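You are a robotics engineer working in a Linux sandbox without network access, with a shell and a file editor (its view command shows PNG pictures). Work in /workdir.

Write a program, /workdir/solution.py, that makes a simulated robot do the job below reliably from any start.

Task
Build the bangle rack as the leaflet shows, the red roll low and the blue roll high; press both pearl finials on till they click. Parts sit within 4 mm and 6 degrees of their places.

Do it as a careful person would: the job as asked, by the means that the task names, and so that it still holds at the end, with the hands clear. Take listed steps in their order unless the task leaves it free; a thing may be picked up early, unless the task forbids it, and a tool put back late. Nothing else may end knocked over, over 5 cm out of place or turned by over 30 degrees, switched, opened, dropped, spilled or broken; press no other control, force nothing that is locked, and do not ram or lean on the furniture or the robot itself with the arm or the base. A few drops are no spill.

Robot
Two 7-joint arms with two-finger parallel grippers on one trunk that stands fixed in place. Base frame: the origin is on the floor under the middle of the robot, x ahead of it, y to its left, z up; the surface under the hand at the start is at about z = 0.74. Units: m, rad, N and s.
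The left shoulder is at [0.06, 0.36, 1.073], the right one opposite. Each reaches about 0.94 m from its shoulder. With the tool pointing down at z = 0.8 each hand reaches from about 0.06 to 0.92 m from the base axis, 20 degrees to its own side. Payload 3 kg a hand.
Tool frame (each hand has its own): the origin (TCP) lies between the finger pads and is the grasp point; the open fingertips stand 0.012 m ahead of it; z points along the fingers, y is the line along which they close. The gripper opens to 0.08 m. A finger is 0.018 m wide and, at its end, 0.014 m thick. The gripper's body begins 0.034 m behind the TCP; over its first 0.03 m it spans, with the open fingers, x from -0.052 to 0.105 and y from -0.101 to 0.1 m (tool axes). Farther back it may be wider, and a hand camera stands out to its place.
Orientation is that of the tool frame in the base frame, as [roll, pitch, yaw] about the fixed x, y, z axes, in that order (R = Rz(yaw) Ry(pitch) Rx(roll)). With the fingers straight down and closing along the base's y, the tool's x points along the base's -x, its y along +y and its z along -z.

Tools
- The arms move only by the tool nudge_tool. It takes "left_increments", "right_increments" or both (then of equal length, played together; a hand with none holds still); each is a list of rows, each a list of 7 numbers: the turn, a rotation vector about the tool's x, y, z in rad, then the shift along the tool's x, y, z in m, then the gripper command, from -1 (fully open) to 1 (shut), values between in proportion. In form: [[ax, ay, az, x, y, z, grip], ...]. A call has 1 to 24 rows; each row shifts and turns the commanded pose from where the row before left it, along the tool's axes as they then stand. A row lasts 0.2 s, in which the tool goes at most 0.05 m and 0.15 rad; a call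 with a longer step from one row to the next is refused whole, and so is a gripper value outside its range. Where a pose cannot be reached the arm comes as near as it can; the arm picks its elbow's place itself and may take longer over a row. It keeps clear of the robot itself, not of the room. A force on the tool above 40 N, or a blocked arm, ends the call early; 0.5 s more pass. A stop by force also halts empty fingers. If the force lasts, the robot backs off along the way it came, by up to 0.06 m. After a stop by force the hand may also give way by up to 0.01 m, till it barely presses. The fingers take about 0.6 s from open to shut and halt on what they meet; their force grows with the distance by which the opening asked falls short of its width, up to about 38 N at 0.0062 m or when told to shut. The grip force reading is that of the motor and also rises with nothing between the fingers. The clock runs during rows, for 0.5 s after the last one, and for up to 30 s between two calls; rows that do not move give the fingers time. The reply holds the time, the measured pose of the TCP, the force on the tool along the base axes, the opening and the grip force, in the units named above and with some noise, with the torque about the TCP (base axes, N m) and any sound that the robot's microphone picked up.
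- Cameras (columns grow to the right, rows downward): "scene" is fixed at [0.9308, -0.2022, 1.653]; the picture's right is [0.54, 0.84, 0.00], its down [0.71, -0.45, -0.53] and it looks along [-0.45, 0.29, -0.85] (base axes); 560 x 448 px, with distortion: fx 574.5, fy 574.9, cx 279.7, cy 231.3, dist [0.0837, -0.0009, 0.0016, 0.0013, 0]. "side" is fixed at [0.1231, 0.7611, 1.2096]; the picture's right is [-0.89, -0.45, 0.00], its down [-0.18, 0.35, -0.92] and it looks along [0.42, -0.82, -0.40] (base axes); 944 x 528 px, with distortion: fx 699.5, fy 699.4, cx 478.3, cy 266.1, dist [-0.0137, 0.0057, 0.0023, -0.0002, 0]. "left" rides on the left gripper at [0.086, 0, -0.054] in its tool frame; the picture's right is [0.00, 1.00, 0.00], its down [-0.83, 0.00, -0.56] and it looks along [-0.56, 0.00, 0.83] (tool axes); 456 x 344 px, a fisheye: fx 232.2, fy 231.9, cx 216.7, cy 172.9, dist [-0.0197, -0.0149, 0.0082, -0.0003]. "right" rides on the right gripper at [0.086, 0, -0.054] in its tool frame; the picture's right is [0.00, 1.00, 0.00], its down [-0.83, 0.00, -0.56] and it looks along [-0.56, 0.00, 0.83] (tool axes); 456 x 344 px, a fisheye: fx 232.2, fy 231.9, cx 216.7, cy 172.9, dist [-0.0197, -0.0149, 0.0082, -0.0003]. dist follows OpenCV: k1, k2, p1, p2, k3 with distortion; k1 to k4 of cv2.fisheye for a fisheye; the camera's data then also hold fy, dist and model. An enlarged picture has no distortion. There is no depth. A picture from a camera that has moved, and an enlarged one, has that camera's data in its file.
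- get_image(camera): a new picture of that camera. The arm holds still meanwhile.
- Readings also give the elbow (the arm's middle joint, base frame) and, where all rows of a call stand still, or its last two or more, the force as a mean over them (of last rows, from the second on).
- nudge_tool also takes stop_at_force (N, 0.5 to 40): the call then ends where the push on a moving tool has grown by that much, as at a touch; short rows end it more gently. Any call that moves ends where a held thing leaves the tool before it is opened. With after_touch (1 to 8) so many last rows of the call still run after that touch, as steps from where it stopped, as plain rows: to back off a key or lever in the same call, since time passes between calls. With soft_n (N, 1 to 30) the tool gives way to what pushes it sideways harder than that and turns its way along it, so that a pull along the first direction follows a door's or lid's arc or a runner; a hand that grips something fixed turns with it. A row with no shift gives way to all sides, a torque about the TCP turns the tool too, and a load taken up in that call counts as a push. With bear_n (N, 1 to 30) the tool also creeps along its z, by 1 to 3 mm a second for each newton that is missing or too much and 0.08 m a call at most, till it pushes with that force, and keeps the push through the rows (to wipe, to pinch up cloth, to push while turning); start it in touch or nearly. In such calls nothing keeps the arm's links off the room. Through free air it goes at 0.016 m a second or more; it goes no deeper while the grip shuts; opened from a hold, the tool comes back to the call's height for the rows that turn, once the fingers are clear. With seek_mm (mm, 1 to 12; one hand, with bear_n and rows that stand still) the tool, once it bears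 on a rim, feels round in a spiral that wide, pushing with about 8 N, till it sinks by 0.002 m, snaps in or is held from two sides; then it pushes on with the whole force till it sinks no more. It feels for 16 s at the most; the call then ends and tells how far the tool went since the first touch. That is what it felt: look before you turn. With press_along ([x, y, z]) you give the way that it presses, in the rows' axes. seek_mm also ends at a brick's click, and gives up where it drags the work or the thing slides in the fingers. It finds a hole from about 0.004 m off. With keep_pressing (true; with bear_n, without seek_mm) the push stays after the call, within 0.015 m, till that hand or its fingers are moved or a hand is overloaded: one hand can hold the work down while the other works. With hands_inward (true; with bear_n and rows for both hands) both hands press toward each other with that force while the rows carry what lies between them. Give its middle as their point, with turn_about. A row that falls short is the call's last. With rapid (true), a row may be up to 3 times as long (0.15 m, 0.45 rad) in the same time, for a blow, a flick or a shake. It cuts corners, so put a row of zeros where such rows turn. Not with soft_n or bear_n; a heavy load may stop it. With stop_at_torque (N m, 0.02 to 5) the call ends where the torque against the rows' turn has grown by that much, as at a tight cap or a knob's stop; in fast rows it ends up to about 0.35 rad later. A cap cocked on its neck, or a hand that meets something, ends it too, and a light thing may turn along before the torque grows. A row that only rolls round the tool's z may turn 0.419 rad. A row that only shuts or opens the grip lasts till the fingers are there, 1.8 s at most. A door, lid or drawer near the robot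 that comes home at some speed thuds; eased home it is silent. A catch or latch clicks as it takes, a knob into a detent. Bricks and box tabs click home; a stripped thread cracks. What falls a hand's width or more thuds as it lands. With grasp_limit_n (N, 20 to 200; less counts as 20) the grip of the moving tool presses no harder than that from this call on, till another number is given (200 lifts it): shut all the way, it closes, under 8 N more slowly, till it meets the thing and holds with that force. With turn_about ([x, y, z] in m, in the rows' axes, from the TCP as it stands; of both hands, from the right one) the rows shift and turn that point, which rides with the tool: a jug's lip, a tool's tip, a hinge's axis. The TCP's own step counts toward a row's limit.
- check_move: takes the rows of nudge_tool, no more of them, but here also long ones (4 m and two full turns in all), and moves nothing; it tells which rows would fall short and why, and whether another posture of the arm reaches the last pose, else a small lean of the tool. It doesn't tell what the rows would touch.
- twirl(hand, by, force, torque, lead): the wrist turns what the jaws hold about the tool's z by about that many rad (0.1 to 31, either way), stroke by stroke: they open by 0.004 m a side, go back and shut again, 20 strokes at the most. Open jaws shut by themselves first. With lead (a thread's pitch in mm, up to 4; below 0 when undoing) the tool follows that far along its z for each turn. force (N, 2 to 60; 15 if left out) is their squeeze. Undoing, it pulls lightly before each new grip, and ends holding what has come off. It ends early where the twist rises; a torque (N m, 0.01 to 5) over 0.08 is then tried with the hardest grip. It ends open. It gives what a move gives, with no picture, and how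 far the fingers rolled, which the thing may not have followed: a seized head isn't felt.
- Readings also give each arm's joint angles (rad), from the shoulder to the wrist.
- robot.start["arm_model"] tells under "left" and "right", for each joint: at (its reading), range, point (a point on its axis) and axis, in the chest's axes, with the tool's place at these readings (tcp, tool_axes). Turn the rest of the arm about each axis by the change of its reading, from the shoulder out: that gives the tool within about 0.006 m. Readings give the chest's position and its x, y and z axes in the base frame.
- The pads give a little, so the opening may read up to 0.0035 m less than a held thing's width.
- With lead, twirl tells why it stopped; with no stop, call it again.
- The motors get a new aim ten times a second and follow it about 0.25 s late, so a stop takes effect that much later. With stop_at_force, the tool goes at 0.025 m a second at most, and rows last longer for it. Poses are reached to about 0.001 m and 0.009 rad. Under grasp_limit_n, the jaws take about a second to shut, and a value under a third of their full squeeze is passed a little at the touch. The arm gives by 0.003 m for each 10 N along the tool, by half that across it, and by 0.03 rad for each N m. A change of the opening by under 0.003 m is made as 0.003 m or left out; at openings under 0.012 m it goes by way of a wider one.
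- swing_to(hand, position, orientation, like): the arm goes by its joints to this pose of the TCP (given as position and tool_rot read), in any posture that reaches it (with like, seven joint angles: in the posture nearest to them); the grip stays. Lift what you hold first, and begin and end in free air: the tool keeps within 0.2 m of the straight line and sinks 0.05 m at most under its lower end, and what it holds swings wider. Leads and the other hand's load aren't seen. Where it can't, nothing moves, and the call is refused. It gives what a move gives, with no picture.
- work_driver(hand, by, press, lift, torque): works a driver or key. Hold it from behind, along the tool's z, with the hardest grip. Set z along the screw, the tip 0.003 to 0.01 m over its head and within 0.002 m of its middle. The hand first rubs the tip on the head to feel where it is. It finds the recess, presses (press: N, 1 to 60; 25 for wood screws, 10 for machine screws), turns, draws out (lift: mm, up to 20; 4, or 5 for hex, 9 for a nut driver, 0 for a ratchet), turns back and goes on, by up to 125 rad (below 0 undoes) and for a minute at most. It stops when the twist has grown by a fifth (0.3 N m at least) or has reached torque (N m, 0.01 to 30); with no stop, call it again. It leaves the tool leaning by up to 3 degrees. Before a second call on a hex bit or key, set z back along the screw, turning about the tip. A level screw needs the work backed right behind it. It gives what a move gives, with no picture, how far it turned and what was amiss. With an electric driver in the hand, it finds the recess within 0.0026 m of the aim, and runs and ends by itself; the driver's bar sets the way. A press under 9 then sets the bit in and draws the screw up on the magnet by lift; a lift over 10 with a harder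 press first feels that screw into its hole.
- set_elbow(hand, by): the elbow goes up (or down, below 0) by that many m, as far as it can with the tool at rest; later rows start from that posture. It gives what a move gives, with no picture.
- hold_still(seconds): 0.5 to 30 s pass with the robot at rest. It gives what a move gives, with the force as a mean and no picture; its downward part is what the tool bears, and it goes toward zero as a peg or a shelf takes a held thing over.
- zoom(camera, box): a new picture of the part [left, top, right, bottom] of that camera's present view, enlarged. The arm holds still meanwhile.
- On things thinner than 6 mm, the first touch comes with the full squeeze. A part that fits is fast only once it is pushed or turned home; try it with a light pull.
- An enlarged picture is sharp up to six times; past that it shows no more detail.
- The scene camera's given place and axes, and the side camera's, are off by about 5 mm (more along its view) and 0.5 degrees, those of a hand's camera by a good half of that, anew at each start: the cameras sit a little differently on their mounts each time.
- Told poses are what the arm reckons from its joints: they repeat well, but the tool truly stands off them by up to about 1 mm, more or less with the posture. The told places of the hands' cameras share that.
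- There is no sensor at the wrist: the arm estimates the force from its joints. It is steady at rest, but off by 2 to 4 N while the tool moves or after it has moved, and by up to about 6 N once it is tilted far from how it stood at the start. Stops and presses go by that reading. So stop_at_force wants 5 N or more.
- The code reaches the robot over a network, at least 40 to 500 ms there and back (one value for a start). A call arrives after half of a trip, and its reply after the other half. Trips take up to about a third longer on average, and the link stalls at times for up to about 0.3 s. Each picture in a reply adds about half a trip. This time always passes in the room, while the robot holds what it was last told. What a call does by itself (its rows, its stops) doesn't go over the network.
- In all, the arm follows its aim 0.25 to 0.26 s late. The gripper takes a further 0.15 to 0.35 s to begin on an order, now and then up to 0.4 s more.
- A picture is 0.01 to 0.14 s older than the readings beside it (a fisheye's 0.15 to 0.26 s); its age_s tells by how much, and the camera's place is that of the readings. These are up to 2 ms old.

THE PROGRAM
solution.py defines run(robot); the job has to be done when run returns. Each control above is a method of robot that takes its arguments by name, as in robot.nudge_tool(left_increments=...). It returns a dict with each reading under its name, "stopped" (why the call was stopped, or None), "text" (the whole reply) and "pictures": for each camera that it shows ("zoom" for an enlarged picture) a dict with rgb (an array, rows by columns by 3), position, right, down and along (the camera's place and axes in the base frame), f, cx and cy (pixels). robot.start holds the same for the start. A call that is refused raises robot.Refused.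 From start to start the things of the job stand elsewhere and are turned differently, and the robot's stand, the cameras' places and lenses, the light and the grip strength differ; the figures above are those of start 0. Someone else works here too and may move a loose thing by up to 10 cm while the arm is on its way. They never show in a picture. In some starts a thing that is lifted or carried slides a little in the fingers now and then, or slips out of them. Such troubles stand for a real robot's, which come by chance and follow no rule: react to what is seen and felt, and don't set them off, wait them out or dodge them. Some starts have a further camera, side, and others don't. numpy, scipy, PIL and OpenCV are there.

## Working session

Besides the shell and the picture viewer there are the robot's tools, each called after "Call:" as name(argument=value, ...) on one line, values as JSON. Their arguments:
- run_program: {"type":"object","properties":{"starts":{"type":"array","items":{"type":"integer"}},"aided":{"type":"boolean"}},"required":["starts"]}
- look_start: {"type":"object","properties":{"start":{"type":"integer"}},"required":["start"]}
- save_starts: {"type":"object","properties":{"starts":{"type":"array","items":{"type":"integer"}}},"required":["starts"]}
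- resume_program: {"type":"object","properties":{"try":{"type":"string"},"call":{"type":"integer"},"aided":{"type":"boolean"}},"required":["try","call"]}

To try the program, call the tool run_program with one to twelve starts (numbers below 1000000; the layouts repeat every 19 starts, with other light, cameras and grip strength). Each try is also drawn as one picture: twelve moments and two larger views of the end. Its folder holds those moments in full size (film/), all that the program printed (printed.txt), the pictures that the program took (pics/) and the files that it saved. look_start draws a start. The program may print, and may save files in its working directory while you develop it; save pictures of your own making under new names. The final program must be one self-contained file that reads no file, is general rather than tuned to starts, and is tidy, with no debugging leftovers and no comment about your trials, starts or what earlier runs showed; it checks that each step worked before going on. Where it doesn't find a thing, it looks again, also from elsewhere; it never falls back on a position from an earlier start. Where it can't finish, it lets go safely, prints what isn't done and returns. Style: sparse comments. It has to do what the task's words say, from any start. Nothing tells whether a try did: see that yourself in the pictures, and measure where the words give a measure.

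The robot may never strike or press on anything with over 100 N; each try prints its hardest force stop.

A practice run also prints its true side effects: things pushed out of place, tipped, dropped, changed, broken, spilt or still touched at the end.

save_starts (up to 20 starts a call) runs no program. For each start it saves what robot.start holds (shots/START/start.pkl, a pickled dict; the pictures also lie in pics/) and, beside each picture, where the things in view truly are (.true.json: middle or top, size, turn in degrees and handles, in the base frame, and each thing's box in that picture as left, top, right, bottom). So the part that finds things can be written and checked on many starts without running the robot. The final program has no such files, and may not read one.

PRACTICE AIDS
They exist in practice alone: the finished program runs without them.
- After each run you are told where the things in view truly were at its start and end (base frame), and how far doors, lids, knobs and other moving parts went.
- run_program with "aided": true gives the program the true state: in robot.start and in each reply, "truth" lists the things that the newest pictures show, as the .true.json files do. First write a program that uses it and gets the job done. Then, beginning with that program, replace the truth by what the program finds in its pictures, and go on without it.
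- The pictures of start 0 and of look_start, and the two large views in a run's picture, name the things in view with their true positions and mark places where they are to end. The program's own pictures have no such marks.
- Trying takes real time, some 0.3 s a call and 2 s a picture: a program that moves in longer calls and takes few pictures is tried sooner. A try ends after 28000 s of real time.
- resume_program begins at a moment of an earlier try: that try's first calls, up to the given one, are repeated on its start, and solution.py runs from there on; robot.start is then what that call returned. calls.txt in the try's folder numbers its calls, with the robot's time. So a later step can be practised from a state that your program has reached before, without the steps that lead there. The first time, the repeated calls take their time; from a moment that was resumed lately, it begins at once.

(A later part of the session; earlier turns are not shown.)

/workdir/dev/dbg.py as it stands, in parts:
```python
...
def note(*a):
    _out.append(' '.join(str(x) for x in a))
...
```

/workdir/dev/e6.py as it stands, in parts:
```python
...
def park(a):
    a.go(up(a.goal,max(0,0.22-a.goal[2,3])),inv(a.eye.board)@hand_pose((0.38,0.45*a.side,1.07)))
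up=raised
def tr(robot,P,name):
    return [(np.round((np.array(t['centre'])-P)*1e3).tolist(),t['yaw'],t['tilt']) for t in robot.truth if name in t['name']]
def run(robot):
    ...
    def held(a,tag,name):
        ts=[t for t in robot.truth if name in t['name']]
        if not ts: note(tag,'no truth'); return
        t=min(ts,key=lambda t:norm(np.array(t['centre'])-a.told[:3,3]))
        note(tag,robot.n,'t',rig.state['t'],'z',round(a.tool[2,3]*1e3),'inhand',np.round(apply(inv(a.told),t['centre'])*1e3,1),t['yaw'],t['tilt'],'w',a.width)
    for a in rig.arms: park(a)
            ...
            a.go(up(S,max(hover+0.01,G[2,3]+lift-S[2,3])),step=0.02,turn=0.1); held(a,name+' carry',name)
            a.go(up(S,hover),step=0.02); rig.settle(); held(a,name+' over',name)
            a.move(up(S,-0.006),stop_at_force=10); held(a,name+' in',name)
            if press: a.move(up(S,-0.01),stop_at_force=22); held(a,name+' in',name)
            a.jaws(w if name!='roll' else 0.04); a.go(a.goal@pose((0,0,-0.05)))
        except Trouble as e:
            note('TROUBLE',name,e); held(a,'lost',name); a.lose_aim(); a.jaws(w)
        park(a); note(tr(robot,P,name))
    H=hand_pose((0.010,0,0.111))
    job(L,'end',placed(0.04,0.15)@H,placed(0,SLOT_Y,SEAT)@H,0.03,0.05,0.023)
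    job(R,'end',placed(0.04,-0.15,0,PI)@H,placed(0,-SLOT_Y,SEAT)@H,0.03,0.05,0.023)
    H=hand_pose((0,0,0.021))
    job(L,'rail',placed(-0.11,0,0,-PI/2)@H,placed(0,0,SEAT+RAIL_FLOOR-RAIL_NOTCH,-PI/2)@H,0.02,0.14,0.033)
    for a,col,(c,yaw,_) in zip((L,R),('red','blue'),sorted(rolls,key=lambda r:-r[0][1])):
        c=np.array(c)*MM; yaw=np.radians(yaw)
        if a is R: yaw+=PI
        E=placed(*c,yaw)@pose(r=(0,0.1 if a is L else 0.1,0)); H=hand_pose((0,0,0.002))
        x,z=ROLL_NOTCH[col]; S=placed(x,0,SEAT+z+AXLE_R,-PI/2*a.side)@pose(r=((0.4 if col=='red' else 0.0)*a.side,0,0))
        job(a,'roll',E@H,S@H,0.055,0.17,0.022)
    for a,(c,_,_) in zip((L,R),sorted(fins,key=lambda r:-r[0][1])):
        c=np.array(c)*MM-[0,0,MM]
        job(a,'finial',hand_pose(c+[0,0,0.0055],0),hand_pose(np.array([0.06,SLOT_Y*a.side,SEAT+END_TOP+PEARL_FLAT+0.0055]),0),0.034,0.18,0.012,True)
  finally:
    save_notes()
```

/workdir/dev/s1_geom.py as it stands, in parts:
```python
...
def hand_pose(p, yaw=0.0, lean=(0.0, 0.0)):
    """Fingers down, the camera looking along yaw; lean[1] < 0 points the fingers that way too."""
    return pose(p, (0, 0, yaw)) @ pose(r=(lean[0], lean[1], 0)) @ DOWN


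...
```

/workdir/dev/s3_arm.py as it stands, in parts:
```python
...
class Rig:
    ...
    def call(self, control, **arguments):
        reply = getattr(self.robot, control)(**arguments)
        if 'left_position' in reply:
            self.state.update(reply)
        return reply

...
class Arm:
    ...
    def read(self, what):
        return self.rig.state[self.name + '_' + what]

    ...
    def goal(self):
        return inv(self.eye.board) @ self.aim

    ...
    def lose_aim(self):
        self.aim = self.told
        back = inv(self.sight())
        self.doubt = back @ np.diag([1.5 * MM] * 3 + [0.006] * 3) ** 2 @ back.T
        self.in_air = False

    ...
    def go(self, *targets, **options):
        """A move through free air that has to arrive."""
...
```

Call:
run_program(starts=[0,76,95,114,133,152,171,190,209,228,247,266], aided=true)

```text
start 0: the program crashed; ended at 152 s after 79 calls; force stops 0; side effects: pressed on window with the arm or base; picture: runs/010_start0/film.png
truly, at the start (base frame, m): rack end middle [0.583, 0.19, 0.822], turned -90.0 degrees; rack end middle [0.573, -0.11, 0.822], turned 90.0 degrees; tie rail middle [0.428, 0.04, 0.766], turned -90.0 degrees; bangle roll middle [0.508, 0.275, 0.771], turned -15.0 degrees; bangle roll middle [0.541, -0.255, 0.765], turned -95.0 degrees; pearl finial middle [0.387, 0.033, 0.748], turned 174.0 degrees; pearl finial middle [0.403, -0.006, 0.76], turned -99.0 degrees; rack plinth middle [0.538, 0.04, 0.763], turned -90.0 degrees; grey work board middle [0.538, 0.04, 0.755], turned -90.0 degrees; bangle rack leaflet middle [0.843, 0.131, 0.873], turned -89.0 degrees
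truly, at the end (base frame, m): rack end middle [0.543, 0.115, 0.826], turned -90.0 degrees; rack end middle [0.543, -0.035, 0.827], turned -90.0 degrees; tie rail middle [0.538, 0.04, 0.855], turned -90.0 degrees; bangle roll middle [0.496, 0.038, 0.839], turned -90.0 degrees; bangle roll middle [0.581, 0.042, 0.879], turned -90.0 degrees; pearl finial middle [0.387, 0.033, 0.748], turned 174.0 degrees; pearl finial middle [0.403, -0.006, 0.76], turned -99.0 degrees
Traceback (most recent call last):
  File "solution.py", line 754, in run
    job(a,'roll',E@H,S@H,0.055,0.17,0.022)
    ~~~^^^^^^^^^^^^^^^^^^^^^^^^^^^^^^^^^^^
  File "solution.py", line 743, in job
    park(a); note(tr(robot,P,name))
    ~~~~^^^
  File "solution.py", line 711, in park
    a.go(up(a.goal,max(0,0.22-a.goal[2,3])),inv(a.eye.board)@hand_pose((0.38,0.45*a.side,1.07)))
    ~~~~^^^^^^^^^^^^^^^^^^^^^^^^^^^^^^^^^^^^^^^^^^^^^^^^^^^^^^^^^^^^^^^^^^^^^^^^^^^^^^^^^^^^^^^^
  File "solution.py", line 620, in go
    raise Trouble('the %s hand was stopped: %s' % (self.name, stop))
<run_path>.Trouble: the right hand was stopped: stopped in row 18 (right hand): the arm was blocked; the commanded pose is now the measured one

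start 76: the program crashed; ended at 176 s after 79 calls; force stops 0; side effects: none; picture: runs/010_start76/film.png
truly, at the start (base frame, m): rack end middle [0.583, 0.19, 0.822], turned -90.0 degrees; rack end middle [0.573, -0.11, 0.822], turned 90.0 degrees; tie rail middle [0.428, 0.04, 0.766], turned -90.0 degrees; bangle roll middle [0.508, 0.275, 0.771], turned -15.0 degrees; bangle roll middle [0.541, -0.255, 0.765], turned -95.0 degrees; pearl finial middle [0.387, 0.033, 0.748], turned 174.0 degrees; pearl finial middle [0.403, -0.006, 0.76], turned -99.0 degrees; bangle rack leaflet middle [0.843, 0.131, 0.873], turned -89.0 degrees; rack plinth middle [0.538, 0.04, 0.763], turned -90.0 degrees; grey work board middle [0.538, 0.04, 0.755], turned -90.0 degrees
truly, at the end (base frame, m): rack end middle [0.543, 0.116, 0.827], turned -90.0 degrees; rack end middle [0.543, -0.035, 0.826], turned -90.0 degrees; tie rail middle [0.538, 0.04, 0.855], turned -90.0 degrees; bangle roll middle [0.496, 0.04, 0.839], turned -90.0 degrees; bangle roll middle [0.579, 0.039, 0.879], turned -90.0 degrees; pearl finial middle [0.387, 0.033, 0.748], turned 174.0 degrees; pearl finial middle [0.403, -0.006, 0.76], turned -99.0 degrees
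Traceback (most recent call last):
  File "solution.py", line 754, in run
    job(a,'roll',E@H,S@H,0.055,0.17,0.022)
    ~~~^^^^^^^^^^^^^^^^^^^^^^^^^^^^^^^^^^^
  File "solution.py", line 743, in job
    park(a); note(tr(robot,P,name))
    ~~~~^^^
  File "solution.py", line 711, in park
    a.go(up(a.goal,max(0,0.22-a.goal[2,3])),inv(a.eye.board)@hand_pose((0.38,0.45*a.side,1.07)))
    ~~~~^^^^^^^^^^^^^^^^^^^^^^^^^^^^^^^^^^^^^^^^^^^^^^^^^^^^^^^^^^^^^^^^^^^^^^^^^^^^^^^^^^^^^^^^
  File "solution.py", line 620, in go
    raise Trouble('the %s hand was stopped: %s' % (self.name, stop))
<run_path>.Trouble: the right hand was stopped: stopped in row 18 (right hand): the arm was blocked (forearm on something outside); the commanded pose is now the measured one

start 95: the program crashed; ended at 143 s after 79 calls; force stops 0; side effects: none; picture: runs/010_start95/film.png
truly, at the start (base frame, m): rack end middle [0.583, 0.19, 0.822], turned -90.0 degrees; rack end middle [0.573, -0.11, 0.822], turned 90.0 degrees; tie rail middle [0.428, 0.04, 0.766], turned -90.0 degrees; bangle roll middle [0.508, 0.275, 0.771], turned -15.0 degrees; bangle roll middle [0.541, -0.255, 0.765], turned -95.0 degrees; pearl finial middle [0.387, 0.033, 0.748], turned 174.0 degrees; pearl finial middle [0.403, -0.006, 0.76], turned -99.0 degrees; rack plinth middle [0.538, 0.04, 0.763], turned -90.0 degrees; grey work board middle [0.538, 0.04, 0.755], turned -90.0 degrees; bangle rack leaflet middle [0.843, 0.131, 0.873], turned -89.0 degrees
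truly, at the end (base frame, m): rack end middle [0.543, 0.115, 0.826], turned -90.0 degrees; rack end middle [0.543, -0.035, 0.827], turned -90.0 degrees; tie rail middle [0.537, 0.04, 0.855], turned -90.0 degrees; bangle roll middle [0.495, 0.04, 0.839], turned -90.0 degrees; bangle roll middle [0.579, 0.041, 0.879], turned -90.0 degrees; pearl finial middle [0.387, 0.033, 0.748], turned 174.0 degrees; pearl finial middle [0.403, -0.006, 0.76], turned -99.0 degrees
Traceback (most recent call last):
  File "solution.py", line 754, in run
    job(a,'roll',E@H,S@H,0.055,0.17,0.022)
    ~~~^^^^^^^^^^^^^^^^^^^^^^^^^^^^^^^^^^^
  File "solution.py", line 743, in job
    park(a); note(tr(robot,P,name))
    ~~~~^^^
  File "solution.py", line 711, in park
    a.go(up(a.goal,max(0,0.22-a.goal[2,3])),inv(a.eye.board)@hand_pose((0.38,0.45*a.side,1.07)))
    ~~~~^^^^^^^^^^^^^^^^^^^^^^^^^^^^^^^^^^^^^^^^^^^^^^^^^^^^^^^^^^^^^^^^^^^^^^^^^^^^^^^^^^^^^^^^
  File "solution.py", line 620, in go
    raise Trouble('the %s hand was stopped: %s' % (self.name, stop))
<run_path>.Trouble: the right hand was stopped: stopped in row 18 (right hand): the arm was blocked (forearm on something outside); the commanded pose is now the measured one

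start 114: the program crashed; ended at 145 s after 79 calls; force stops 0; side effects: none; picture: runs/010_start114/film.png
truly, at the start (base frame, m): rack end middle [0.583, 0.19, 0.822], turned -90.0 degrees; rack end middle [0.573, -0.11, 0.822], turned 90.0 degrees; tie rail middle [0.428, 0.04, 0.766], turned -90.0 degrees; bangle roll middle [0.508, 0.275, 0.771], turned -15.0 degrees; bangle roll middle [0.541, -0.255, 0.765], turned -95.0 degrees; pearl finial middle [0.387, 0.033, 0.748], turned 174.0 degrees; pearl finial middle [0.403, -0.006, 0.76], turned -99.0 degrees; rack plinth middle [0.538, 0.04, 0.763], turned -90.0 degrees; grey work board middle [0.538, 0.04, 0.755], turned -90.0 degrees; bangle rack leaflet middle [0.843, 0.131, 0.873], turned -89.0 degrees
truly, at the end (base frame, m): rack end middle [0.543, 0.115, 0.826], turned -90.0 degrees; rack end middle [0.543, -0.035, 0.827], turned -90.0 degrees; tie rail middle [0.538, 0.04, 0.855], turned -90.0 degrees; bangle roll middle [0.496, 0.04, 0.839], turned -90.0 degrees; bangle roll middle [0.579, 0.039, 0.879], turned -90.0 degrees; pearl finial middle [0.387, 0.033, 0.748], turned 174.0 degrees; pearl finial middle [0.403, -0.006, 0.76], turned -99.0 degrees
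Traceback (most recent call last):
  File "solution.py", line 754, in run
    job(a,'roll',E@H,S@H,0.055,0.17,0.022)
    ~~~^^^^^^^^^^^^^^^^^^^^^^^^^^^^^^^^^^^
  File "solution.py", line 743, in job
    park(a); note(tr(robot,P,name))
    ~~~~^^^
  File "solution.py", line 711, in park
    a.go(up(a.goal,max(0,0.22-a.goal[2,3])),inv(a.eye.board)@hand_pose((0.38,0.45*a.side,1.07)))
    ~~~~^^^^^^^^^^^^^^^^^^^^^^^^^^^^^^^^^^^^^^^^^^^^^^^^^^^^^^^^^^^^^^^^^^^^^^^^^^^^^^^^^^^^^^^^
  File "solution.py", line 620, in go
    raise Trouble('the %s hand was stopped: %s' % (self.name, stop))
<run_path>.Trouble: the right hand was stopped: stopped in row 18 (right hand): the arm was blocked (forearm on something outside); the commanded pose is now the measured one

start 133: the program crashed; ended at 162 s after 79 calls; force stops 0; side effects: none; picture: runs/010_start133/film.png
truly, at the start (base frame, m): rack end middle [0.583, 0.19, 0.822], turned -90.0 degrees; rack end middle [0.573, -0.11, 0.822], turned 90.0 degrees; tie rail middle [0.428, 0.04, 0.766], turned -90.0 degrees; bangle roll middle [0.508, 0.275, 0.771], turned -15.0 degrees; bangle roll middle [0.541, -0.255, 0.765], turned -95.0 degrees; pearl finial middle [0.387, 0.033, 0.748], turned 174.0 degrees; pearl finial middle [0.403, -0.006, 0.76], turned -99.0 degrees; bangle rack leaflet middle [0.843, 0.131, 0.873], turned -89.0 degrees; rack plinth middle [0.538, 0.04, 0.763], turned -90.0 degrees; grey work board middle [0.538, 0.04, 0.755], turned -90.0 degrees
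truly, at the end (base frame, m): rack end middle [0.543, 0.115, 0.826], turned -90.0 degrees; rack end middle [0.543, -0.035, 0.827], turned -90.0 degrees; tie rail middle [0.538, 0.04, 0.855], turned -90.0 degrees; bangle roll middle [0.496, 0.039, 0.839], turned -90.0 degrees; bangle roll middle [0.581, 0.04, 0.879], turned -90.0 degrees; pearl finial middle [0.387, 0.033, 0.748], turned 174.0 degrees; pearl finial middle [0.403, -0.006, 0.76], turned -99.0 degrees
Traceback (most recent call last):
  File "solution.py", line 754, in run
    job(a,'roll',E@H,S@H,0.055,0.17,0.022)
    ~~~^^^^^^^^^^^^^^^^^^^^^^^^^^^^^^^^^^^
  File "solution.py", line 743, in job
    park(a); note(tr(robot,P,name))
    ~~~~^^^
  File "solution.py", line 711, in park
    a.go(up(a.goal,max(0,0.22-a.goal[2,3])),inv(a.eye.board)@hand_pose((0.38,0.45*a.side,1.07)))
    ~~~~^^^^^^^^^^^^^^^^^^^^^^^^^^^^^^^^^^^^^^^^^^^^^^^^^^^^^^^^^^^^^^^^^^^^^^^^^^^^^^^^^^^^^^^^
  File "solution.py", line 620, in go
    raise Trouble('the %s hand was stopped: %s' % (self.name, stop))
<run_path>.Trouble: the right hand was stopped: stopped in row 18 (right hand): the arm was blocked (forearm on something outside); the commanded pose is now the measured one

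start 152: the program ran to its end; ended at 200 s after 105 calls; force stops 0; side effects: none; picture: runs/010_start152/film.png
truly, at the start (base frame, m): rack end middle [0.583, 0.19, 0.822], turned -90.0 degrees; rack end middle [0.573, -0.11, 0.822], turned 90.0 degrees; tie rail middle [0.428, 0.04, 0.766], turned -90.0 degrees; bangle roll middle [0.508, 0.275, 0.771], turned -15.0 degrees; bangle roll middle [0.541, -0.255, 0.765], turned -95.0 degrees; pearl finial middle [0.387, 0.033, 0.748], turned 174.0 degrees; pearl finial middle [0.403, -0.006, 0.76], turned -99.0 degrees; rack plinth middle [0.538, 0.04, 0.763], turned -90.0 degrees; grey work board middle [0.538, 0.04, 0.755], turned -90.0 degrees; bangle rack leaflet middle [0.843, 0.131, 0.873], turned -89.0 degrees
truly, at the end (base frame, m): rack end middle [0.543, 0.115, 0.827], turned -90.0 degrees; rack end middle [0.57, -0.109, 0.822], turned 90.0 degrees; tie rail middle [0.538, 0.04, 0.847], turned -90.0 degrees; bangle roll middle [0.501, 0.039, 0.812], turned -87.0 degrees; bangle roll middle [0.58, 0.036, 0.829], turned -90.0 degrees; pearl finial middle [0.598, 0.114, 0.897], turned 174.0 degrees; pearl finial middle [0.598, -0.035, 0.782], turned -100.0 degrees

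start 171: the program crashed; ended at 150 s after 79 calls; force stops 0; side effects: none; picture: runs/010_start171/film.png
truly, at the start (base frame, m): rack end middle [0.583, 0.19, 0.822], turned -90.0 degrees; rack end middle [0.573, -0.11, 0.822], turned 90.0 degrees; tie rail middle [0.428, 0.04, 0.766], turned -90.0 degrees; bangle roll middle [0.508, 0.275, 0.771], turned -15.0 degrees; bangle roll middle [0.541, -0.255, 0.765], turned -95.0 degrees; pearl finial middle [0.387, 0.033, 0.748], turned 174.0 degrees; pearl finial middle [0.403, -0.006, 0.76], turned -99.0 degrees; rack plinth middle [0.538, 0.04, 0.763], turned -90.0 degrees; grey work board middle [0.538, 0.04, 0.755], turned -90.0 degrees; bangle rack leaflet middle [0.843, 0.131, 0.873], turned -89.0 degrees
truly, at the end (base frame, m): rack end middle [0.543, 0.115, 0.826], turned -90.0 degrees; rack end middle [0.543, -0.036, 0.827], turned -90.0 degrees; tie rail middle [0.538, 0.04, 0.855], turned -90.0 degrees; bangle roll middle [0.496, 0.039, 0.839], turned -90.0 degrees; bangle roll middle [0.581, 0.039, 0.879], turned -90.0 degrees; pearl finial middle [0.387, 0.033, 0.748], turned 174.0 degrees; pearl finial middle [0.403, -0.006, 0.76], turned -99.0 degrees
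Traceback (most recent call last):
  File "solution.py", line 754, in run
    job(a,'roll',E@H,S@H,0.055,0.17,0.022)
    ~~~^^^^^^^^^^^^^^^^^^^^^^^^^^^^^^^^^^^
  File "solution.py", line 743, in job
    park(a); note(tr(robot,P,name))
    ~~~~^^^
  File "solution.py", line 711, in park
    a.go(up(a.goal,max(0,0.22-a.goal[2,3])),inv(a.eye.board)@hand_pose((0.38,0.45*a.side,1.07)))
    ~~~~^^^^^^^^^^^^^^^^^^^^^^^^^^^^^^^^^^^^^^^^^^^^^^^^^^^^^^^^^^^^^^^^^^^^^^^^^^^^^^^^^^^^^^^^
  File "solution.py", line 620, in go
    raise Trouble('the %s hand was stopped: %s' % (self.name, stop))
<run_path>.Trouble: the right hand was stopped: stopped in row 18 (right hand): the arm was blocked (forearm on something outside); the commanded pose is now the measured one

start 190: the program ran to its end; ended at 207 s after 101 calls; force stops 0; side effects: none; picture: runs/010_start190/film.png
truly, at the start (base frame, m): rack end middle [0.583, 0.19, 0.822], turned -90.0 degrees; rack end middle [0.573, -0.11, 0.822], turned 90.0 degrees; tie rail middle [0.428, 0.04, 0.766], turned -90.0 degrees; bangle roll middle [0.508, 0.275, 0.771], turned -15.0 degrees; bangle roll middle [0.541, -0.255, 0.765], turned -95.0 degrees; pearl finial middle [0.387, 0.033, 0.748], turned 174.0 degrees; pearl finial middle [0.403, -0.006, 0.76], turned -99.0 degrees; rack plinth middle [0.538, 0.04, 0.763], turned -90.0 degrees; grey work board middle [0.538, 0.04, 0.755], turned -90.0 degrees; bangle rack leaflet middle [0.843, 0.131, 0.873], turned -89.0 degrees
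truly, at the end (base frame, m): rack end middle [0.584, 0.19, 0.822], turned -89.0 degrees; rack end middle [0.574, -0.11, 0.822], turned 90.0 degrees; tie rail middle [0.554, 0.039, 0.776], turned -90.0 degrees; bangle roll middle [0.511, 0.002, 0.789], turned -98.0 degrees; bangle roll middle [0.58, 0.045, 0.789], turned -90.0 degrees; pearl finial middle [0.701, 0.163, 0.748], turned 111.0 degrees; pearl finial middle [0.598, -0.035, 0.782], turned -100.0 degrees

start 209: the program crashed; ended at 140 s after 79 calls; force stops 0; side effects: none; picture: runs/010_start209/film.png
truly, at the start (base frame, m): rack end middle [0.583, 0.19, 0.822], turned -90.0 degrees; rack end middle [0.573, -0.11, 0.822], turned 90.0 degrees; tie rail middle [0.428, 0.04, 0.766], turned -90.0 degrees; bangle roll middle [0.508, 0.275, 0.771], turned -15.0 degrees; bangle roll middle [0.541, -0.255, 0.765], turned -95.0 degrees; pearl finial middle [0.387, 0.033, 0.748], turned 174.0 degrees; pearl finial middle [0.403, -0.006, 0.76], turned -99.0 degrees; rack plinth middle [0.538, 0.04, 0.763], turned -90.0 degrees; grey work board middle [0.538, 0.04, 0.755], turned -90.0 degrees; bangle rack leaflet middle [0.843, 0.131, 0.873], turned -89.0 degrees
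truly, at the end (base frame, m): rack end middle [0.543, 0.114, 0.827], turned -90.0 degrees; rack end middle [0.543, -0.037, 0.827], turned -90.0 degrees; tie rail middle [0.538, 0.038, 0.855], turned -90.0 degrees; bangle roll middle [0.502, 0.008, 0.833], turned -99.0 degrees; bangle roll middle [0.58, 0.04, 0.879], turned -90.0 degrees; pearl finial middle [0.387, 0.033, 0.748], turned 174.0 degrees; pearl finial middle [0.403, -0.006, 0.76], turned -99.0 degrees
Traceback (most recent call last):
  File "solution.py", line 754, in run
    job(a,'roll',E@H,S@H,0.055,0.17,0.022)
    ~~~^^^^^^^^^^^^^^^^^^^^^^^^^^^^^^^^^^^
  File "solution.py", line 743, in job
    park(a); note(tr(robot,P,name))
    ~~~~^^^
  File "solution.py", line 711, in park
    a.go(up(a.goal,max(0,0.22-a.goal[2,3])),inv(a.eye.board)@hand_pose((0.38,0.45*a.side,1.07)))
    ~~~~^^^^^^^^^^^^^^^^^^^^^^^^^^^^^^^^^^^^^^^^^^^^^^^^^^^^^^^^^^^^^^^^^^^^^^^^^^^^^^^^^^^^^^^^
  File "solution.py", line 620, in go
    raise Trouble('the %s hand was stopped: %s' % (self.name, stop))
<run_path>.Trouble: the right hand was stopped: stopped in row 18 (right hand): the arm was blocked (forearm on something outside); the commanded pose is now the measured one

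start 228: the program crashed; ended at 143 s after 79 calls; force stops 0; side effects: none; picture: runs/010_start228/film.png
truly, at the start (base frame, m): rack end middle [0.583, 0.19, 0.822], turned -90.0 degrees; rack end middle [0.573, -0.11, 0.822], turned 90.0 degrees; tie rail middle [0.428, 0.04, 0.766], turned -90.0 degrees; bangle roll middle [0.508, 0.275, 0.771], turned -15.0 degrees; bangle roll middle [0.541, -0.255, 0.765], turned -95.0 degrees; pearl finial middle [0.387, 0.033, 0.748], turned 174.0 degrees; pearl finial middle [0.403, -0.006, 0.76], turned -99.0 degrees; rack plinth middle [0.538, 0.04, 0.763], turned -90.0 degrees; grey work board middle [0.538, 0.04, 0.755], turned -90.0 degrees; bangle rack leaflet middle [0.843, 0.131, 0.873], turned -89.0 degrees
truly, at the end (base frame, m): rack end middle [0.543, 0.115, 0.826], turned -90.0 degrees; rack end middle [0.543, -0.035, 0.826], turned -90.0 degrees; tie rail middle [0.538, 0.04, 0.855], turned -90.0 degrees; bangle roll middle [0.497, 0.04, 0.839], turned -90.0 degrees; bangle roll middle [0.581, 0.039, 0.879], turned -90.0 degrees; pearl finial middle [0.387, 0.033, 0.748], turned 174.0 degrees; pearl finial middle [0.403, -0.006, 0.76], turned -99.0 degrees
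Traceback (most recent call last):
  File "solution.py", line 754, in run
    job(a,'roll',E@H,S@H,0.055,0.17,0.022)
    ~~~^^^^^^^^^^^^^^^^^^^^^^^^^^^^^^^^^^^
  File "solution.py", line 743, in job
    park(a); note(tr(robot,P,name))
    ~~~~^^^
  File "solution.py", line 711, in park
    a.go(up(a.goal,max(0,0.22-a.goal[2,3])),inv(a.eye.board)@hand_pose((0.38,0.45*a.side,1.07)))
    ~~~~^^^^^^^^^^^^^^^^^^^^^^^^^^^^^^^^^^^^^^^^^^^^^^^^^^^^^^^^^^^^^^^^^^^^^^^^^^^^^^^^^^^^^^^^
  File "solution.py", line 620, in go
    raise Trouble('the %s hand was stopped: %s' % (self.name, stop))
<run_path>.Trouble: the right hand was stopped: stopped in row 18 (right hand): the arm was blocked (forearm on something outside); the commanded pose is now the measured one

start 247: the program crashed; ended at 143 s after 79 calls; force stops 0; side effects: none; picture: runs/010_start247/film.png
truly, at the start (base frame, m): rack end middle [0.583, 0.19, 0.822], turned -90.0 degrees; rack end middle [0.573, -0.11, 0.822], turned 90.0 degrees; tie rail middle [0.428, 0.04, 0.766], turned -90.0 degrees; bangle roll middle [0.508, 0.275, 0.771], turned -15.0 degrees; bangle roll middle [0.541, -0.255, 0.765], turned -95.0 degrees; pearl finial middle [0.387, 0.033, 0.748], turned 174.0 degrees; pearl finial middle [0.403, -0.006, 0.76], turned -99.0 degrees; rack plinth middle [0.538, 0.04, 0.763], turned -90.0 degrees; grey work board middle [0.538, 0.04, 0.755], turned -90.0 degrees; bangle rack leaflet middle [0.843, 0.131, 0.873], turned -89.0 degrees
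truly, at the end (base frame, m): rack end middle [0.543, 0.115, 0.827], turned -90.0 degrees; rack end middle [0.543, -0.035, 0.826], turned -90.0 degrees; tie rail middle [0.537, 0.04, 0.855], turned -90.0 degrees; bangle roll middle [0.496, 0.04, 0.839], turned -90.0 degrees; bangle roll middle [0.579, 0.043, 0.879], turned -90.0 degrees; pearl finial middle [0.387, 0.033, 0.748], turned 174.0 degrees; pearl finial middle [0.403, -0.006, 0.76], turned -99.0 degrees
Traceback (most recent call last):
  File "solution.py", line 754, in run
    job(a,'roll',E@H,S@H,0.055,0.17,0.022)
    ~~~^^^^^^^^^^^^^^^^^^^^^^^^^^^^^^^^^^^
  File "solution.py", line 743, in job
    park(a); note(tr(robot,P,name))
    ~~~~^^^
  File "solution.py", line 711, in park
    a.go(up(a.goal,max(0,0.22-a.goal[2,3])),inv(a.eye.board)@hand_pose((0.38,0.45*a.side,1.07)))
    ~~~~^^^^^^^^^^^^^^^^^^^^^^^^^^^^^^^^^^^^^^^^^^^^^^^^^^^^^^^^^^^^^^^^^^^^^^^^^^^^^^^^^^^^^^^^
  File "solution.py", line 620, in go
    raise Trouble('the %s hand was stopped: %s' % (self.name, stop))
<run_path>.Trouble: the right hand was stopped: stopped in row 18 (right hand): the arm was blocked (forearm on something outside); the commanded pose is now the measured one

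start 266: the program crashed; ended at 141 s after 79 calls; force stops 0; side effects: none; picture: runs/010_start266/film.png
truly, at the start (base frame, m): rack end middle [0.583, 0.19, 0.822], turned -90.0 degrees; rack end middle [0.573, -0.11, 0.822], turned 90.0 degrees; tie rail middle [0.428, 0.04, 0.766], turned -90.0 degrees; bangle roll middle [0.508, 0.275, 0.771], turned -15.0 degrees; bangle roll middle [0.541, -0.255, 0.765], turned -95.0 degrees; pearl finial middle [0.387, 0.033, 0.748], turned 174.0 degrees; pearl finial middle [0.403, -0.006, 0.76], turned -99.0 degrees; bangle rack leaflet middle [0.843, 0.131, 0.873], turned -89.0 degrees; rack plinth middle [0.538, 0.04, 0.763], turned -90.0 degrees; grey work board middle [0.538, 0.04, 0.755], turned -90.0 degrees
truly, at the end (base frame, m): rack end middle [0.543, 0.115, 0.827], turned -90.0 degrees; rack end middle [0.543, -0.035, 0.826], turned -90.0 degrees; tie rail middle [0.538, 0.04, 0.855], turned -90.0 degrees; bangle roll middle [0.495, 0.039, 0.839], turned -90.0 degrees; bangle roll middle [0.579, 0.04, 0.879], turned -90.0 degrees; pearl finial middle [0.387, 0.033, 0.748], turned 174.0 degrees; pearl finial middle [0.403, -0.006, 0.76], turned -99.0 degrees
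Traceback (most recent call last):
  File "solution.py", line 754, in run
    job(a,'roll',E@H,S@H,0.055,0.17,0.022)
    ~~~^^^^^^^^^^^^^^^^^^^^^^^^^^^^^^^^^^^
  File "solution.py", line 743, in job
    park(a); note(tr(robot,P,name))
    ~~~~^^^
  File "solution.py", line 711, in park
    a.go(up(a.goal,max(0,0.22-a.goal[2,3])),inv(a.eye.board)@hand_pose((0.38,0.45*a.side,1.07)))
    ~~~~^^^^^^^^^^^^^^^^^^^^^^^^^^^^^^^^^^^^^^^^^^^^^^^^^^^^^^^^^^^^^^^^^^^^^^^^^^^^^^^^^^^^^^^^
  File "solution.py", line 620, in go
    raise Trouble('the %s hand was stopped: %s' % (self.name, stop))
<run_path>.Trouble: the right hand was stopped: stopped in row 18 (right hand): the arm was blocked (forearm on something outside); the commanded pose is now the measured one
```

```bash
cd /workdir; for s in 0 76 95 114 133 152 171 190 209 228 247 266; do echo "== $s"; grep -E "TROUBLE|thud|left the tool" runs/010_start$s/notes.txt | cut -c1-120; done; echo; head -50 runs/010_start190/notes.txt | cut -c1-150; ls runs/010_start0 runs/010_start0/film
```

```text
== 0
== 76
== 95
== 114
== 133
== 152
   #25 nudge_tool ['stopped in row 2 (right hand): the held thing left the tool; the commanded pose is now the measured 
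TROUBLE end the right hand was stopped: stopped in row 2 (right hand): the held thing left the tool; the commanded pose 
   #103 nudge_tool ['heard: thud']
== 171
== 190
   #10 nudge_tool ['stopped in row 2 (left hand): the held thing left the tool; the commanded pose is now the measured o
TROUBLE end the left hand was stopped: stopped in row 2 (left hand): the held thing left the tool; the commanded pose is
   #21 nudge_tool ['stopped in row 1 (right hand): the held thing left the tool; the commanded pose is now the measured 
TROUBLE end the right hand was stopped: stopped in row 1 (right hand): the held thing left the tool; the commanded pose 
   #99 nudge_tool ['heard: thud']
== 209
== 228
== 247
== 266

end high 5 t 11.9 z 311 inhand [  5.1   0.  241.3] -90.0 0 w 0.0297
end near 6 t 13.8 z 146 inhand [ 5.3  0.1 75.9] -90.0 0 w 0.0297
end near 7 t 15.1 z 146 inhand [ 5.   0.2 75.7] -90.0 0 w 0.0297
end shut 9 t 19.1 z 111 inhand [ 5.4  0.  40. ] -90.0 0 w 0.0076
   #10 nudge_tool ['stopped in row 2 (left hand): the held thing left the tool; the commanded pose is now the measured one']
TROUBLE end the left hand was stopped: stopped in row 2 (left hand): the held thing left the tool; the commanded pose is now the measured one
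lost 10 t 20.5 z 142 inhand [ 3.9 -0.2 70.6] -89.0 0 w 0.0
[([46.0, 150.0, 70.0], -89.0, 0), ([35.0, -150.0, 70.0], 90.0, 0)]
end high 14 t 32.7 z 312 inhand [  6.   -0.1 241.8] 90.0 0 w 0.0302
end near 15 t 34.7 z 146 inhand [ 5.8  0.3 76.2] 90.0 0 w 0.0302
end near 16 t 36.1 z 146 inhand [ 5.8  0.1 76.5] 90.0 0 w 0.0302
end shut 18 t 39.9 z 111 inhand [ 4.8 -0.4 41.4] 90.0 0 w 0.0076
end lift 19 t 41.2 z 141 inhand [ 5.2 -0.3 40.4] 90.0 0 w 0.0076
end lift 20 t 42.3 z 162 inhand [ 6.  -0.2 91.6] 90.0 0 w 0.0
   #21 nudge_tool ['stopped in row 1 (right hand): the held thing left the tool; the commanded pose is now the measured one']
TROUBLE end the right hand was stopped: stopped in row 1 (right hand): the held thing left the tool; the commanded pose is now the measured one
lost 21 t 43.1 z 161 inhand [ 6.1  2.6 90.3] 90.0 3 w 0.0
[([46.0, 150.0, 70.0], -89.0, 0), ([36.0, -153.0, 71.0], 90.0, 3)]
rail high 26 t 57.1 z 221 inhand [ -0.7   0.6 206.7] -90.0 0 w 0.0199
rail near 27 t 59.7 z 56 inhand [ 0.3  0.3 41.6] -90.0 0 w 0.0199
rail near 28 t 61.1 z 56 inhand [ 0.2  0.3 41.6] -90.0 0 w 0.0199
rail shut 30 t 64.9 z 21 inhand [-0.4  0.   7. ] -90.0 0 w 0.0036
rail lift 31 t 66.2 z 51 inhand [-0.4  0.6  6.6] -90.0 0 w 0.0036
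rail lift 32 t 68.4 z 160 inhand [-0.4  0.2  6.5] -90.0 0 w 0.0036
rail carry 33 t 70.5 z 160 inhand [-0.4  0.4  7. ] -90.0 0 w 0.0036
rail over 35 t 73.0 z 143 inhand [-0.4  0.1  6.8] -90.0 0 w 0.0036
rail in 36 t 75.4 z 104 inhand [-0.8  0.4  6.8] -90.0 0 w 0.0036
[([-1.0, -1.0, 36.0], -90.0, 0)]
roll high 41 t 86.3 z 220 inhand [-20.8   1.2 199.9] -15.0 6 w 0.0546
roll near 42 t 88.2 z 55 inhand [-39.6  -0.7  33.7] -18.0 167 w 0.0546
roll near 43 t 89.6 z 56 inhand [-39.3  -0.8  33.9] -18.0 167 w 0.0546
roll shut 45 t 93.5 z 21 inhand [-37.1  -0.4  -1.1] -15.0 166 w 0.0274
roll lift 46 t 94.8 z 50 inhand [-36.   -0.8  -1.4] -15.0 166 w 0.0274
roll lift 47 t 97.3 z 190 inhand [-36.3  -0.2  -1.1] -15.0 166 w 0.0274
roll carry 48 t 101.0 z 190 inhand [-36.4  -0.1  -1.4] -92.0 170 w 0.0274
roll over 50 t 104.3 z 109 inhand [-36.3  -1.1  -1.1] -92.0 170 w 0.0274
roll in 51 t 106.3 z 82 inhand [-36.9  -0.9  -1.1] -92.0 170 w 0.0274
[([-27.0, -38.0, 37.0], -98.0, 101), ([0.0, -295.0, 13.0], -95.0, 14)]
roll high 56 t 117.8 z 215 inhand [-19.8   2.3 201.4] -95.0 14 w 0.0549
roll near 57 t 119.6 z 50 inhand [-3.2  3.1 37.2] -95.0 14 w 0.0549
roll near 58 t 121.1 z 50 inhand [-3.4  3.2 37.1] -95.0 14 w 0.0549
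roll shut 60 t 125.6 z 15 inhand [-0.2  0.1  1.8] -95.0 14 w 0.0277
roll lift 61 t 126.8 z 45 inhand [ 0.7 -0.3  2.4] -95.0 14 w 0.0277
roll lift 62 t 129.1 z 184 inhand [ 0.4 -0.1  2.6] -95.0 14 w 0.0277
roll carry 63 t 133.0 z 184 inhand [ 0.2 -0.3  2.3] -90.0 18 w 0.0277
roll over 65 t 135.7 z 151 inhand [ 0.  -0.5  2.7] -90.0 18 w 0.0277
roll in 66 t 137.7 z 123 inhand [ 0.2 -0.1  1.9] -90.0 18 w 0.0277
[([-27.0, -38.0, 37.0], -98.0, 101), ([42.0, 5.0, 37.0], -90.0, 11)]
finial high 71 t 150.0 z 200 inhand [-16.3 -39.2 192.3] -99.0 0 w 0.0336
finial near 72 t 151.9 z 35 inhand [-1.   0.5 39.1] 174.0 0 w 0.0336
runs/010_start0:
calls.txt
film
film.png
notes.txt
pics
printed.txt
solution.py

runs/010_start0/film:
00_0s.png
01_11s.png
02_23s.png
03_42s.png
04_56s.png
05_68s.png
06_80s.png
07_92s.png
08_104s.png
09_126s.png
10_142s.png
11_152s.png
```

View /workdir/runs/010_start0/film.png

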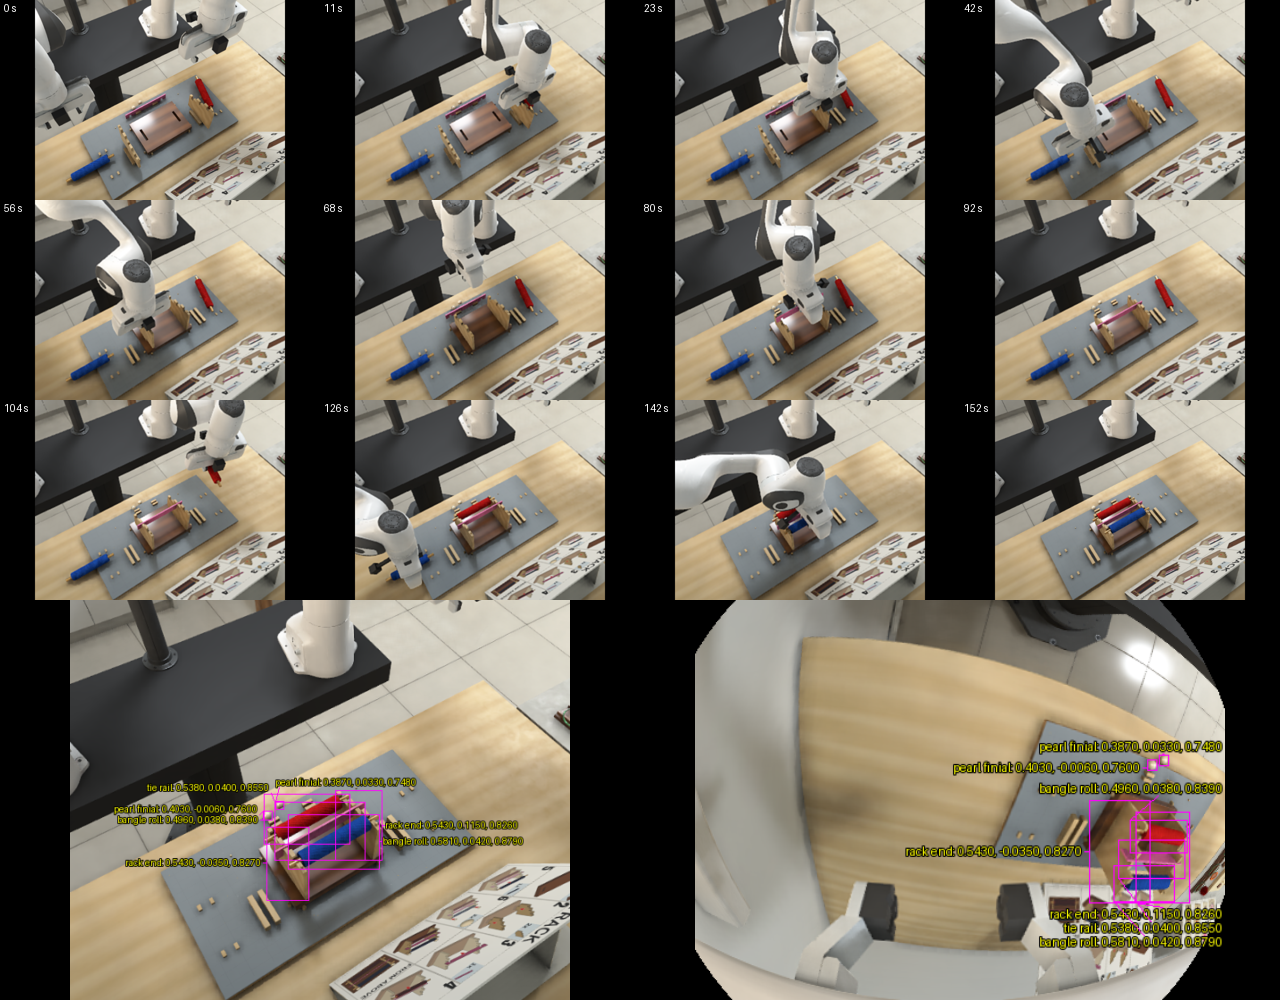

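```bash
cd /workdir; cat > dev/t7.py <<'E'
import re,glob,numpy as np,sys
for f in sorted(glob.glob('/workdir/runs/%s*/notes.txt'%sys.argv[1])):
    prev=None; out=[]
    for l in open(f):
        m=re.match(r'(\w+) (\w+) (\d+) t ([\d.]+) z (-?\d+) inhand \[(.*)\] (\S+) (\S+) w (\S+)',l)
        if not m: continue
        name,ph,n,t,z,v,yaw,tilt,w=m.groups(); v=np.array(v.split(),float); t=float(t)
        if ph=='shut': t0=t
        if ph=='near' and abs(v[:2]).max()>9 : out.append(f'{name} moved {v}')
        if ph in('lift','carry','over') and prev is not None:
            if np.abs(v-prev[0]).max()>1.8 or (name!='roll' and abs(float(tilt)-prev[1])>1): out.append(f'{name} {ph} dt={t-t0:.1f} z={z} d={np.round(v-prev[0],1)} tilt={tilt} w={w}')
        prev=(v,float(tilt))
    print(f.split('/')[3],out)
E
python3 dev/t7.py 010; sed -n 12,20p runs/010_start152/notes.txt | cut -c1-150
```

```text
010_start0 []
010_start114 ['end lift dt=1.9 z=160 d=[-0.1 -0.2  6. ] tilt=0 w=0.0075']
010_start133 ['roll carry dt=7.6 z=186 d=[-0.3 -0.7  3.7] tilt=18 w=0.0274']
010_start152 []
010_start171 ['rail lift dt=1.2 z=51 d=[-0.1 -0.7 18.3] tilt=1 w=0.0029']
010_start190 ['end lift dt=2.4 z=162 d=[ 0.8  0.1 51.2] tilt=0 w=0.0', 'roll moved [-39.6  -0.7  33.7]', 'roll moved [-39.3  -0.8  33.9]']
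010_start209 ['roll moved [-38.3   8.1  34.6]', 'roll moved [-64.7  16.6  31.3]', 'roll over dt=9.4 z=111 d=[ 0.  -1.3 -6.1] tilt=58 w=0.03']
010_start228 []
010_start247 []
010_start266 ['end carry dt=9.4 z=161 d=[ 0.4 -0.5  5.4] tilt=0 w=0.0072']
010_start76 []
010_start95 []
end high 20 t 38.9 z 311 inhand [  5.5  -0.3 241. ] 90.0 0 w 0.0299
end near 21 t 40.6 z 146 inhand [ 4.9 -0.5 76.1] 90.0 0 w 0.0299
end near 22 t 41.8 z 146 inhand [ 4.8 -0.3 76.1] 90.0 0 w 0.0299
end shut 24 t 45.3 z 111 inhand [ 4.7 -0.4 40.9] 90.0 0 w 0.0075
   #25 nudge_tool ['stopped in row 2 (right hand): the held thing left the tool; the commanded pose is now the measured one']
TROUBLE end the right hand was stopped: stopped in row 2 (right hand): the held thing left the tool; the commanded pose is now the measured one
lost 25 t 46.5 z 141 inhand [-1.2 -1.1 70. ] 90.0 3 w 0.0
[([5.0, 75.0, 74.0], -90.0, 0), ([32.0, -149.0, 70.0], 90.0, 0)]
rail high 30 t 59.2 z 221 inhand [  1.2  -0.1 206.9] -90.0 0 w 0.0197
```

```bash
cd /workdir/dev; python3 - <<'E'
s=open('e6.py').read()
s=s.replace("H=hand_pose((0.010,0,0.111))","H=hand_pose((0.024,0,0.111))")
s=s.replace("H=hand_pose((0,0,0.021))","H=hand_pose((0,0,0.0145))")
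s=s.replace("H=hand_pose((0,0,0.002))","H=hand_pose((0,0,-0.001))")
s=s.replace("'w',a.width)","'w',a.width,'el',np.round(a.read('elbow'),2),np.round(a.read('joint angles'),1))")
s=s.replace("park(a); note(tr(robot,P,name))","a.go(up(a.goal,max(0.001,0.22-a.goal[2,3])));held(a,'up',name)\n        if a.read('elbow')[2]<1.33:\n            r=rig.call('set_elbow',hand=a.name,by=0.3); held(a,'elbow',name); note(r['text']); a.lose_aim()\n        park(a); held(a,'park',name); note(tr(robot,P,name))")
s=s.replace("  finally:","  except Trouble as e: note('END',e)\n  finally:")
open('e6.py','w').write(s)
E
cat s1_geom.py s2_see.py s3_arm.py dbg.py e6.py > ../solution.py
```

```text
(no output)
```

Call:
run_program(starts=[152,190,171], aided=true)

```text
start 152: the program ran to its end; ended at 144 s after 79 calls; force stops 1, the hardest at 40 N; side effects: none; picture: runs/011_start152/film.png
truly, at the start (base frame, m): rack end middle [0.583, 0.19, 0.822], turned -90.0 degrees; rack end middle [0.573, -0.11, 0.822], turned 90.0 degrees; tie rail middle [0.428, 0.04, 0.766], turned -90.0 degrees; bangle roll middle [0.508, 0.275, 0.771], turned -15.0 degrees; bangle roll middle [0.541, -0.255, 0.765], turned -95.0 degrees; pearl finial middle [0.387, 0.033, 0.748], turned 174.0 degrees; pearl finial middle [0.403, -0.006, 0.76], turned -99.0 degrees; rack plinth middle [0.538, 0.04, 0.763], turned -90.0 degrees; grey work board middle [0.538, 0.04, 0.755], turned -90.0 degrees; bangle rack leaflet middle [0.843, 0.131, 0.873], turned -89.0 degrees
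truly, at the end (base frame, m): rack end middle [0.543, 0.116, 0.827], turned -90.0 degrees; rack end middle [0.543, -0.035, 0.826], turned -90.0 degrees; tie rail middle [0.538, 0.04, 0.855], turned -90.0 degrees; bangle roll middle [0.506, 0.275, 0.771], turned -13.0 degrees; bangle roll middle [0.581, 0.041, 0.879], turned -90.0 degrees; pearl finial middle [0.387, 0.033, 0.748], turned 174.0 degrees; pearl finial middle [0.403, -0.006, 0.76], turned -99.0 degrees

start 190: the program ran to its end; ended at 167 s after 81 calls; force stops 0; side effects: none; picture: runs/011_start190/film.png
truly, at the start (base frame, m): rack end middle [0.583, 0.19, 0.822], turned -90.0 degrees; rack end middle [0.573, -0.11, 0.822], turned 90.0 degrees; tie rail middle [0.428, 0.04, 0.766], turned -90.0 degrees; bangle roll middle [0.508, 0.275, 0.771], turned -15.0 degrees; bangle roll middle [0.541, -0.255, 0.765], turned -95.0 degrees; pearl finial middle [0.387, 0.033, 0.748], turned 174.0 degrees; pearl finial middle [0.403, -0.006, 0.76], turned -99.0 degrees; rack plinth middle [0.538, 0.04, 0.763], turned -90.0 degrees; grey work board middle [0.538, 0.04, 0.755], turned -90.0 degrees; bangle rack leaflet middle [0.843, 0.131, 0.873], turned -89.0 degrees
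truly, at the end (base frame, m): rack end middle [0.583, 0.099, 0.778], turned 176.0 degrees; rack end middle [0.543, -0.035, 0.826], turned -90.0 degrees; tie rail middle [0.539, 0.04, 0.847], turned -90.0 degrees; bangle roll middle [0.5, 0.04, 0.812], turned -93.0 degrees; bangle roll middle [0.58, 0.039, 0.835], turned -90.0 degrees; pearl finial middle [0.387, 0.033, 0.748], turned 174.0 degrees; pearl finial middle [0.403, -0.006, 0.76], turned -99.0 degrees

start 171: the program ran to its end; ended at 157 s after 85 calls; force stops 0; side effects: none; picture: runs/011_start171/film.png
truly, at the start (base frame, m): rack end middle [0.583, 0.19, 0.822], turned -90.0 degrees; rack end middle [0.573, -0.11, 0.822], turned 90.0 degrees; tie rail middle [0.428, 0.04, 0.766], turned -90.0 degrees; bangle roll middle [0.508, 0.275, 0.771], turned -15.0 degrees; bangle roll middle [0.541, -0.255, 0.765], turned -95.0 degrees; pearl finial middle [0.387, 0.033, 0.748], turned 174.0 degrees; pearl finial middle [0.403, -0.006, 0.76], turned -99.0 degrees; rack plinth middle [0.538, 0.04, 0.763], turned -90.0 degrees; grey work board middle [0.538, 0.04, 0.755], turned -90.0 degrees; bangle rack leaflet middle [0.843, 0.131, 0.873], turned -89.0 degrees
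truly, at the end (base frame, m): rack end middle [0.559, 0.103, 0.778], turned -162.0 degrees; rack end middle [0.543, -0.035, 0.827], turned -90.0 degrees; tie rail middle [0.538, 0.04, 0.847], turned -90.0 degrees; bangle roll middle [0.498, 0.041, 0.816], turned -91.0 degrees; bangle roll middle [0.58, 0.042, 0.834], turned -90.0 degrees; pearl finial middle [0.387, 0.033, 0.748], turned 174.0 degrees; pearl finial middle [0.403, -0.006, 0.76], turned -99.0 degrees
```

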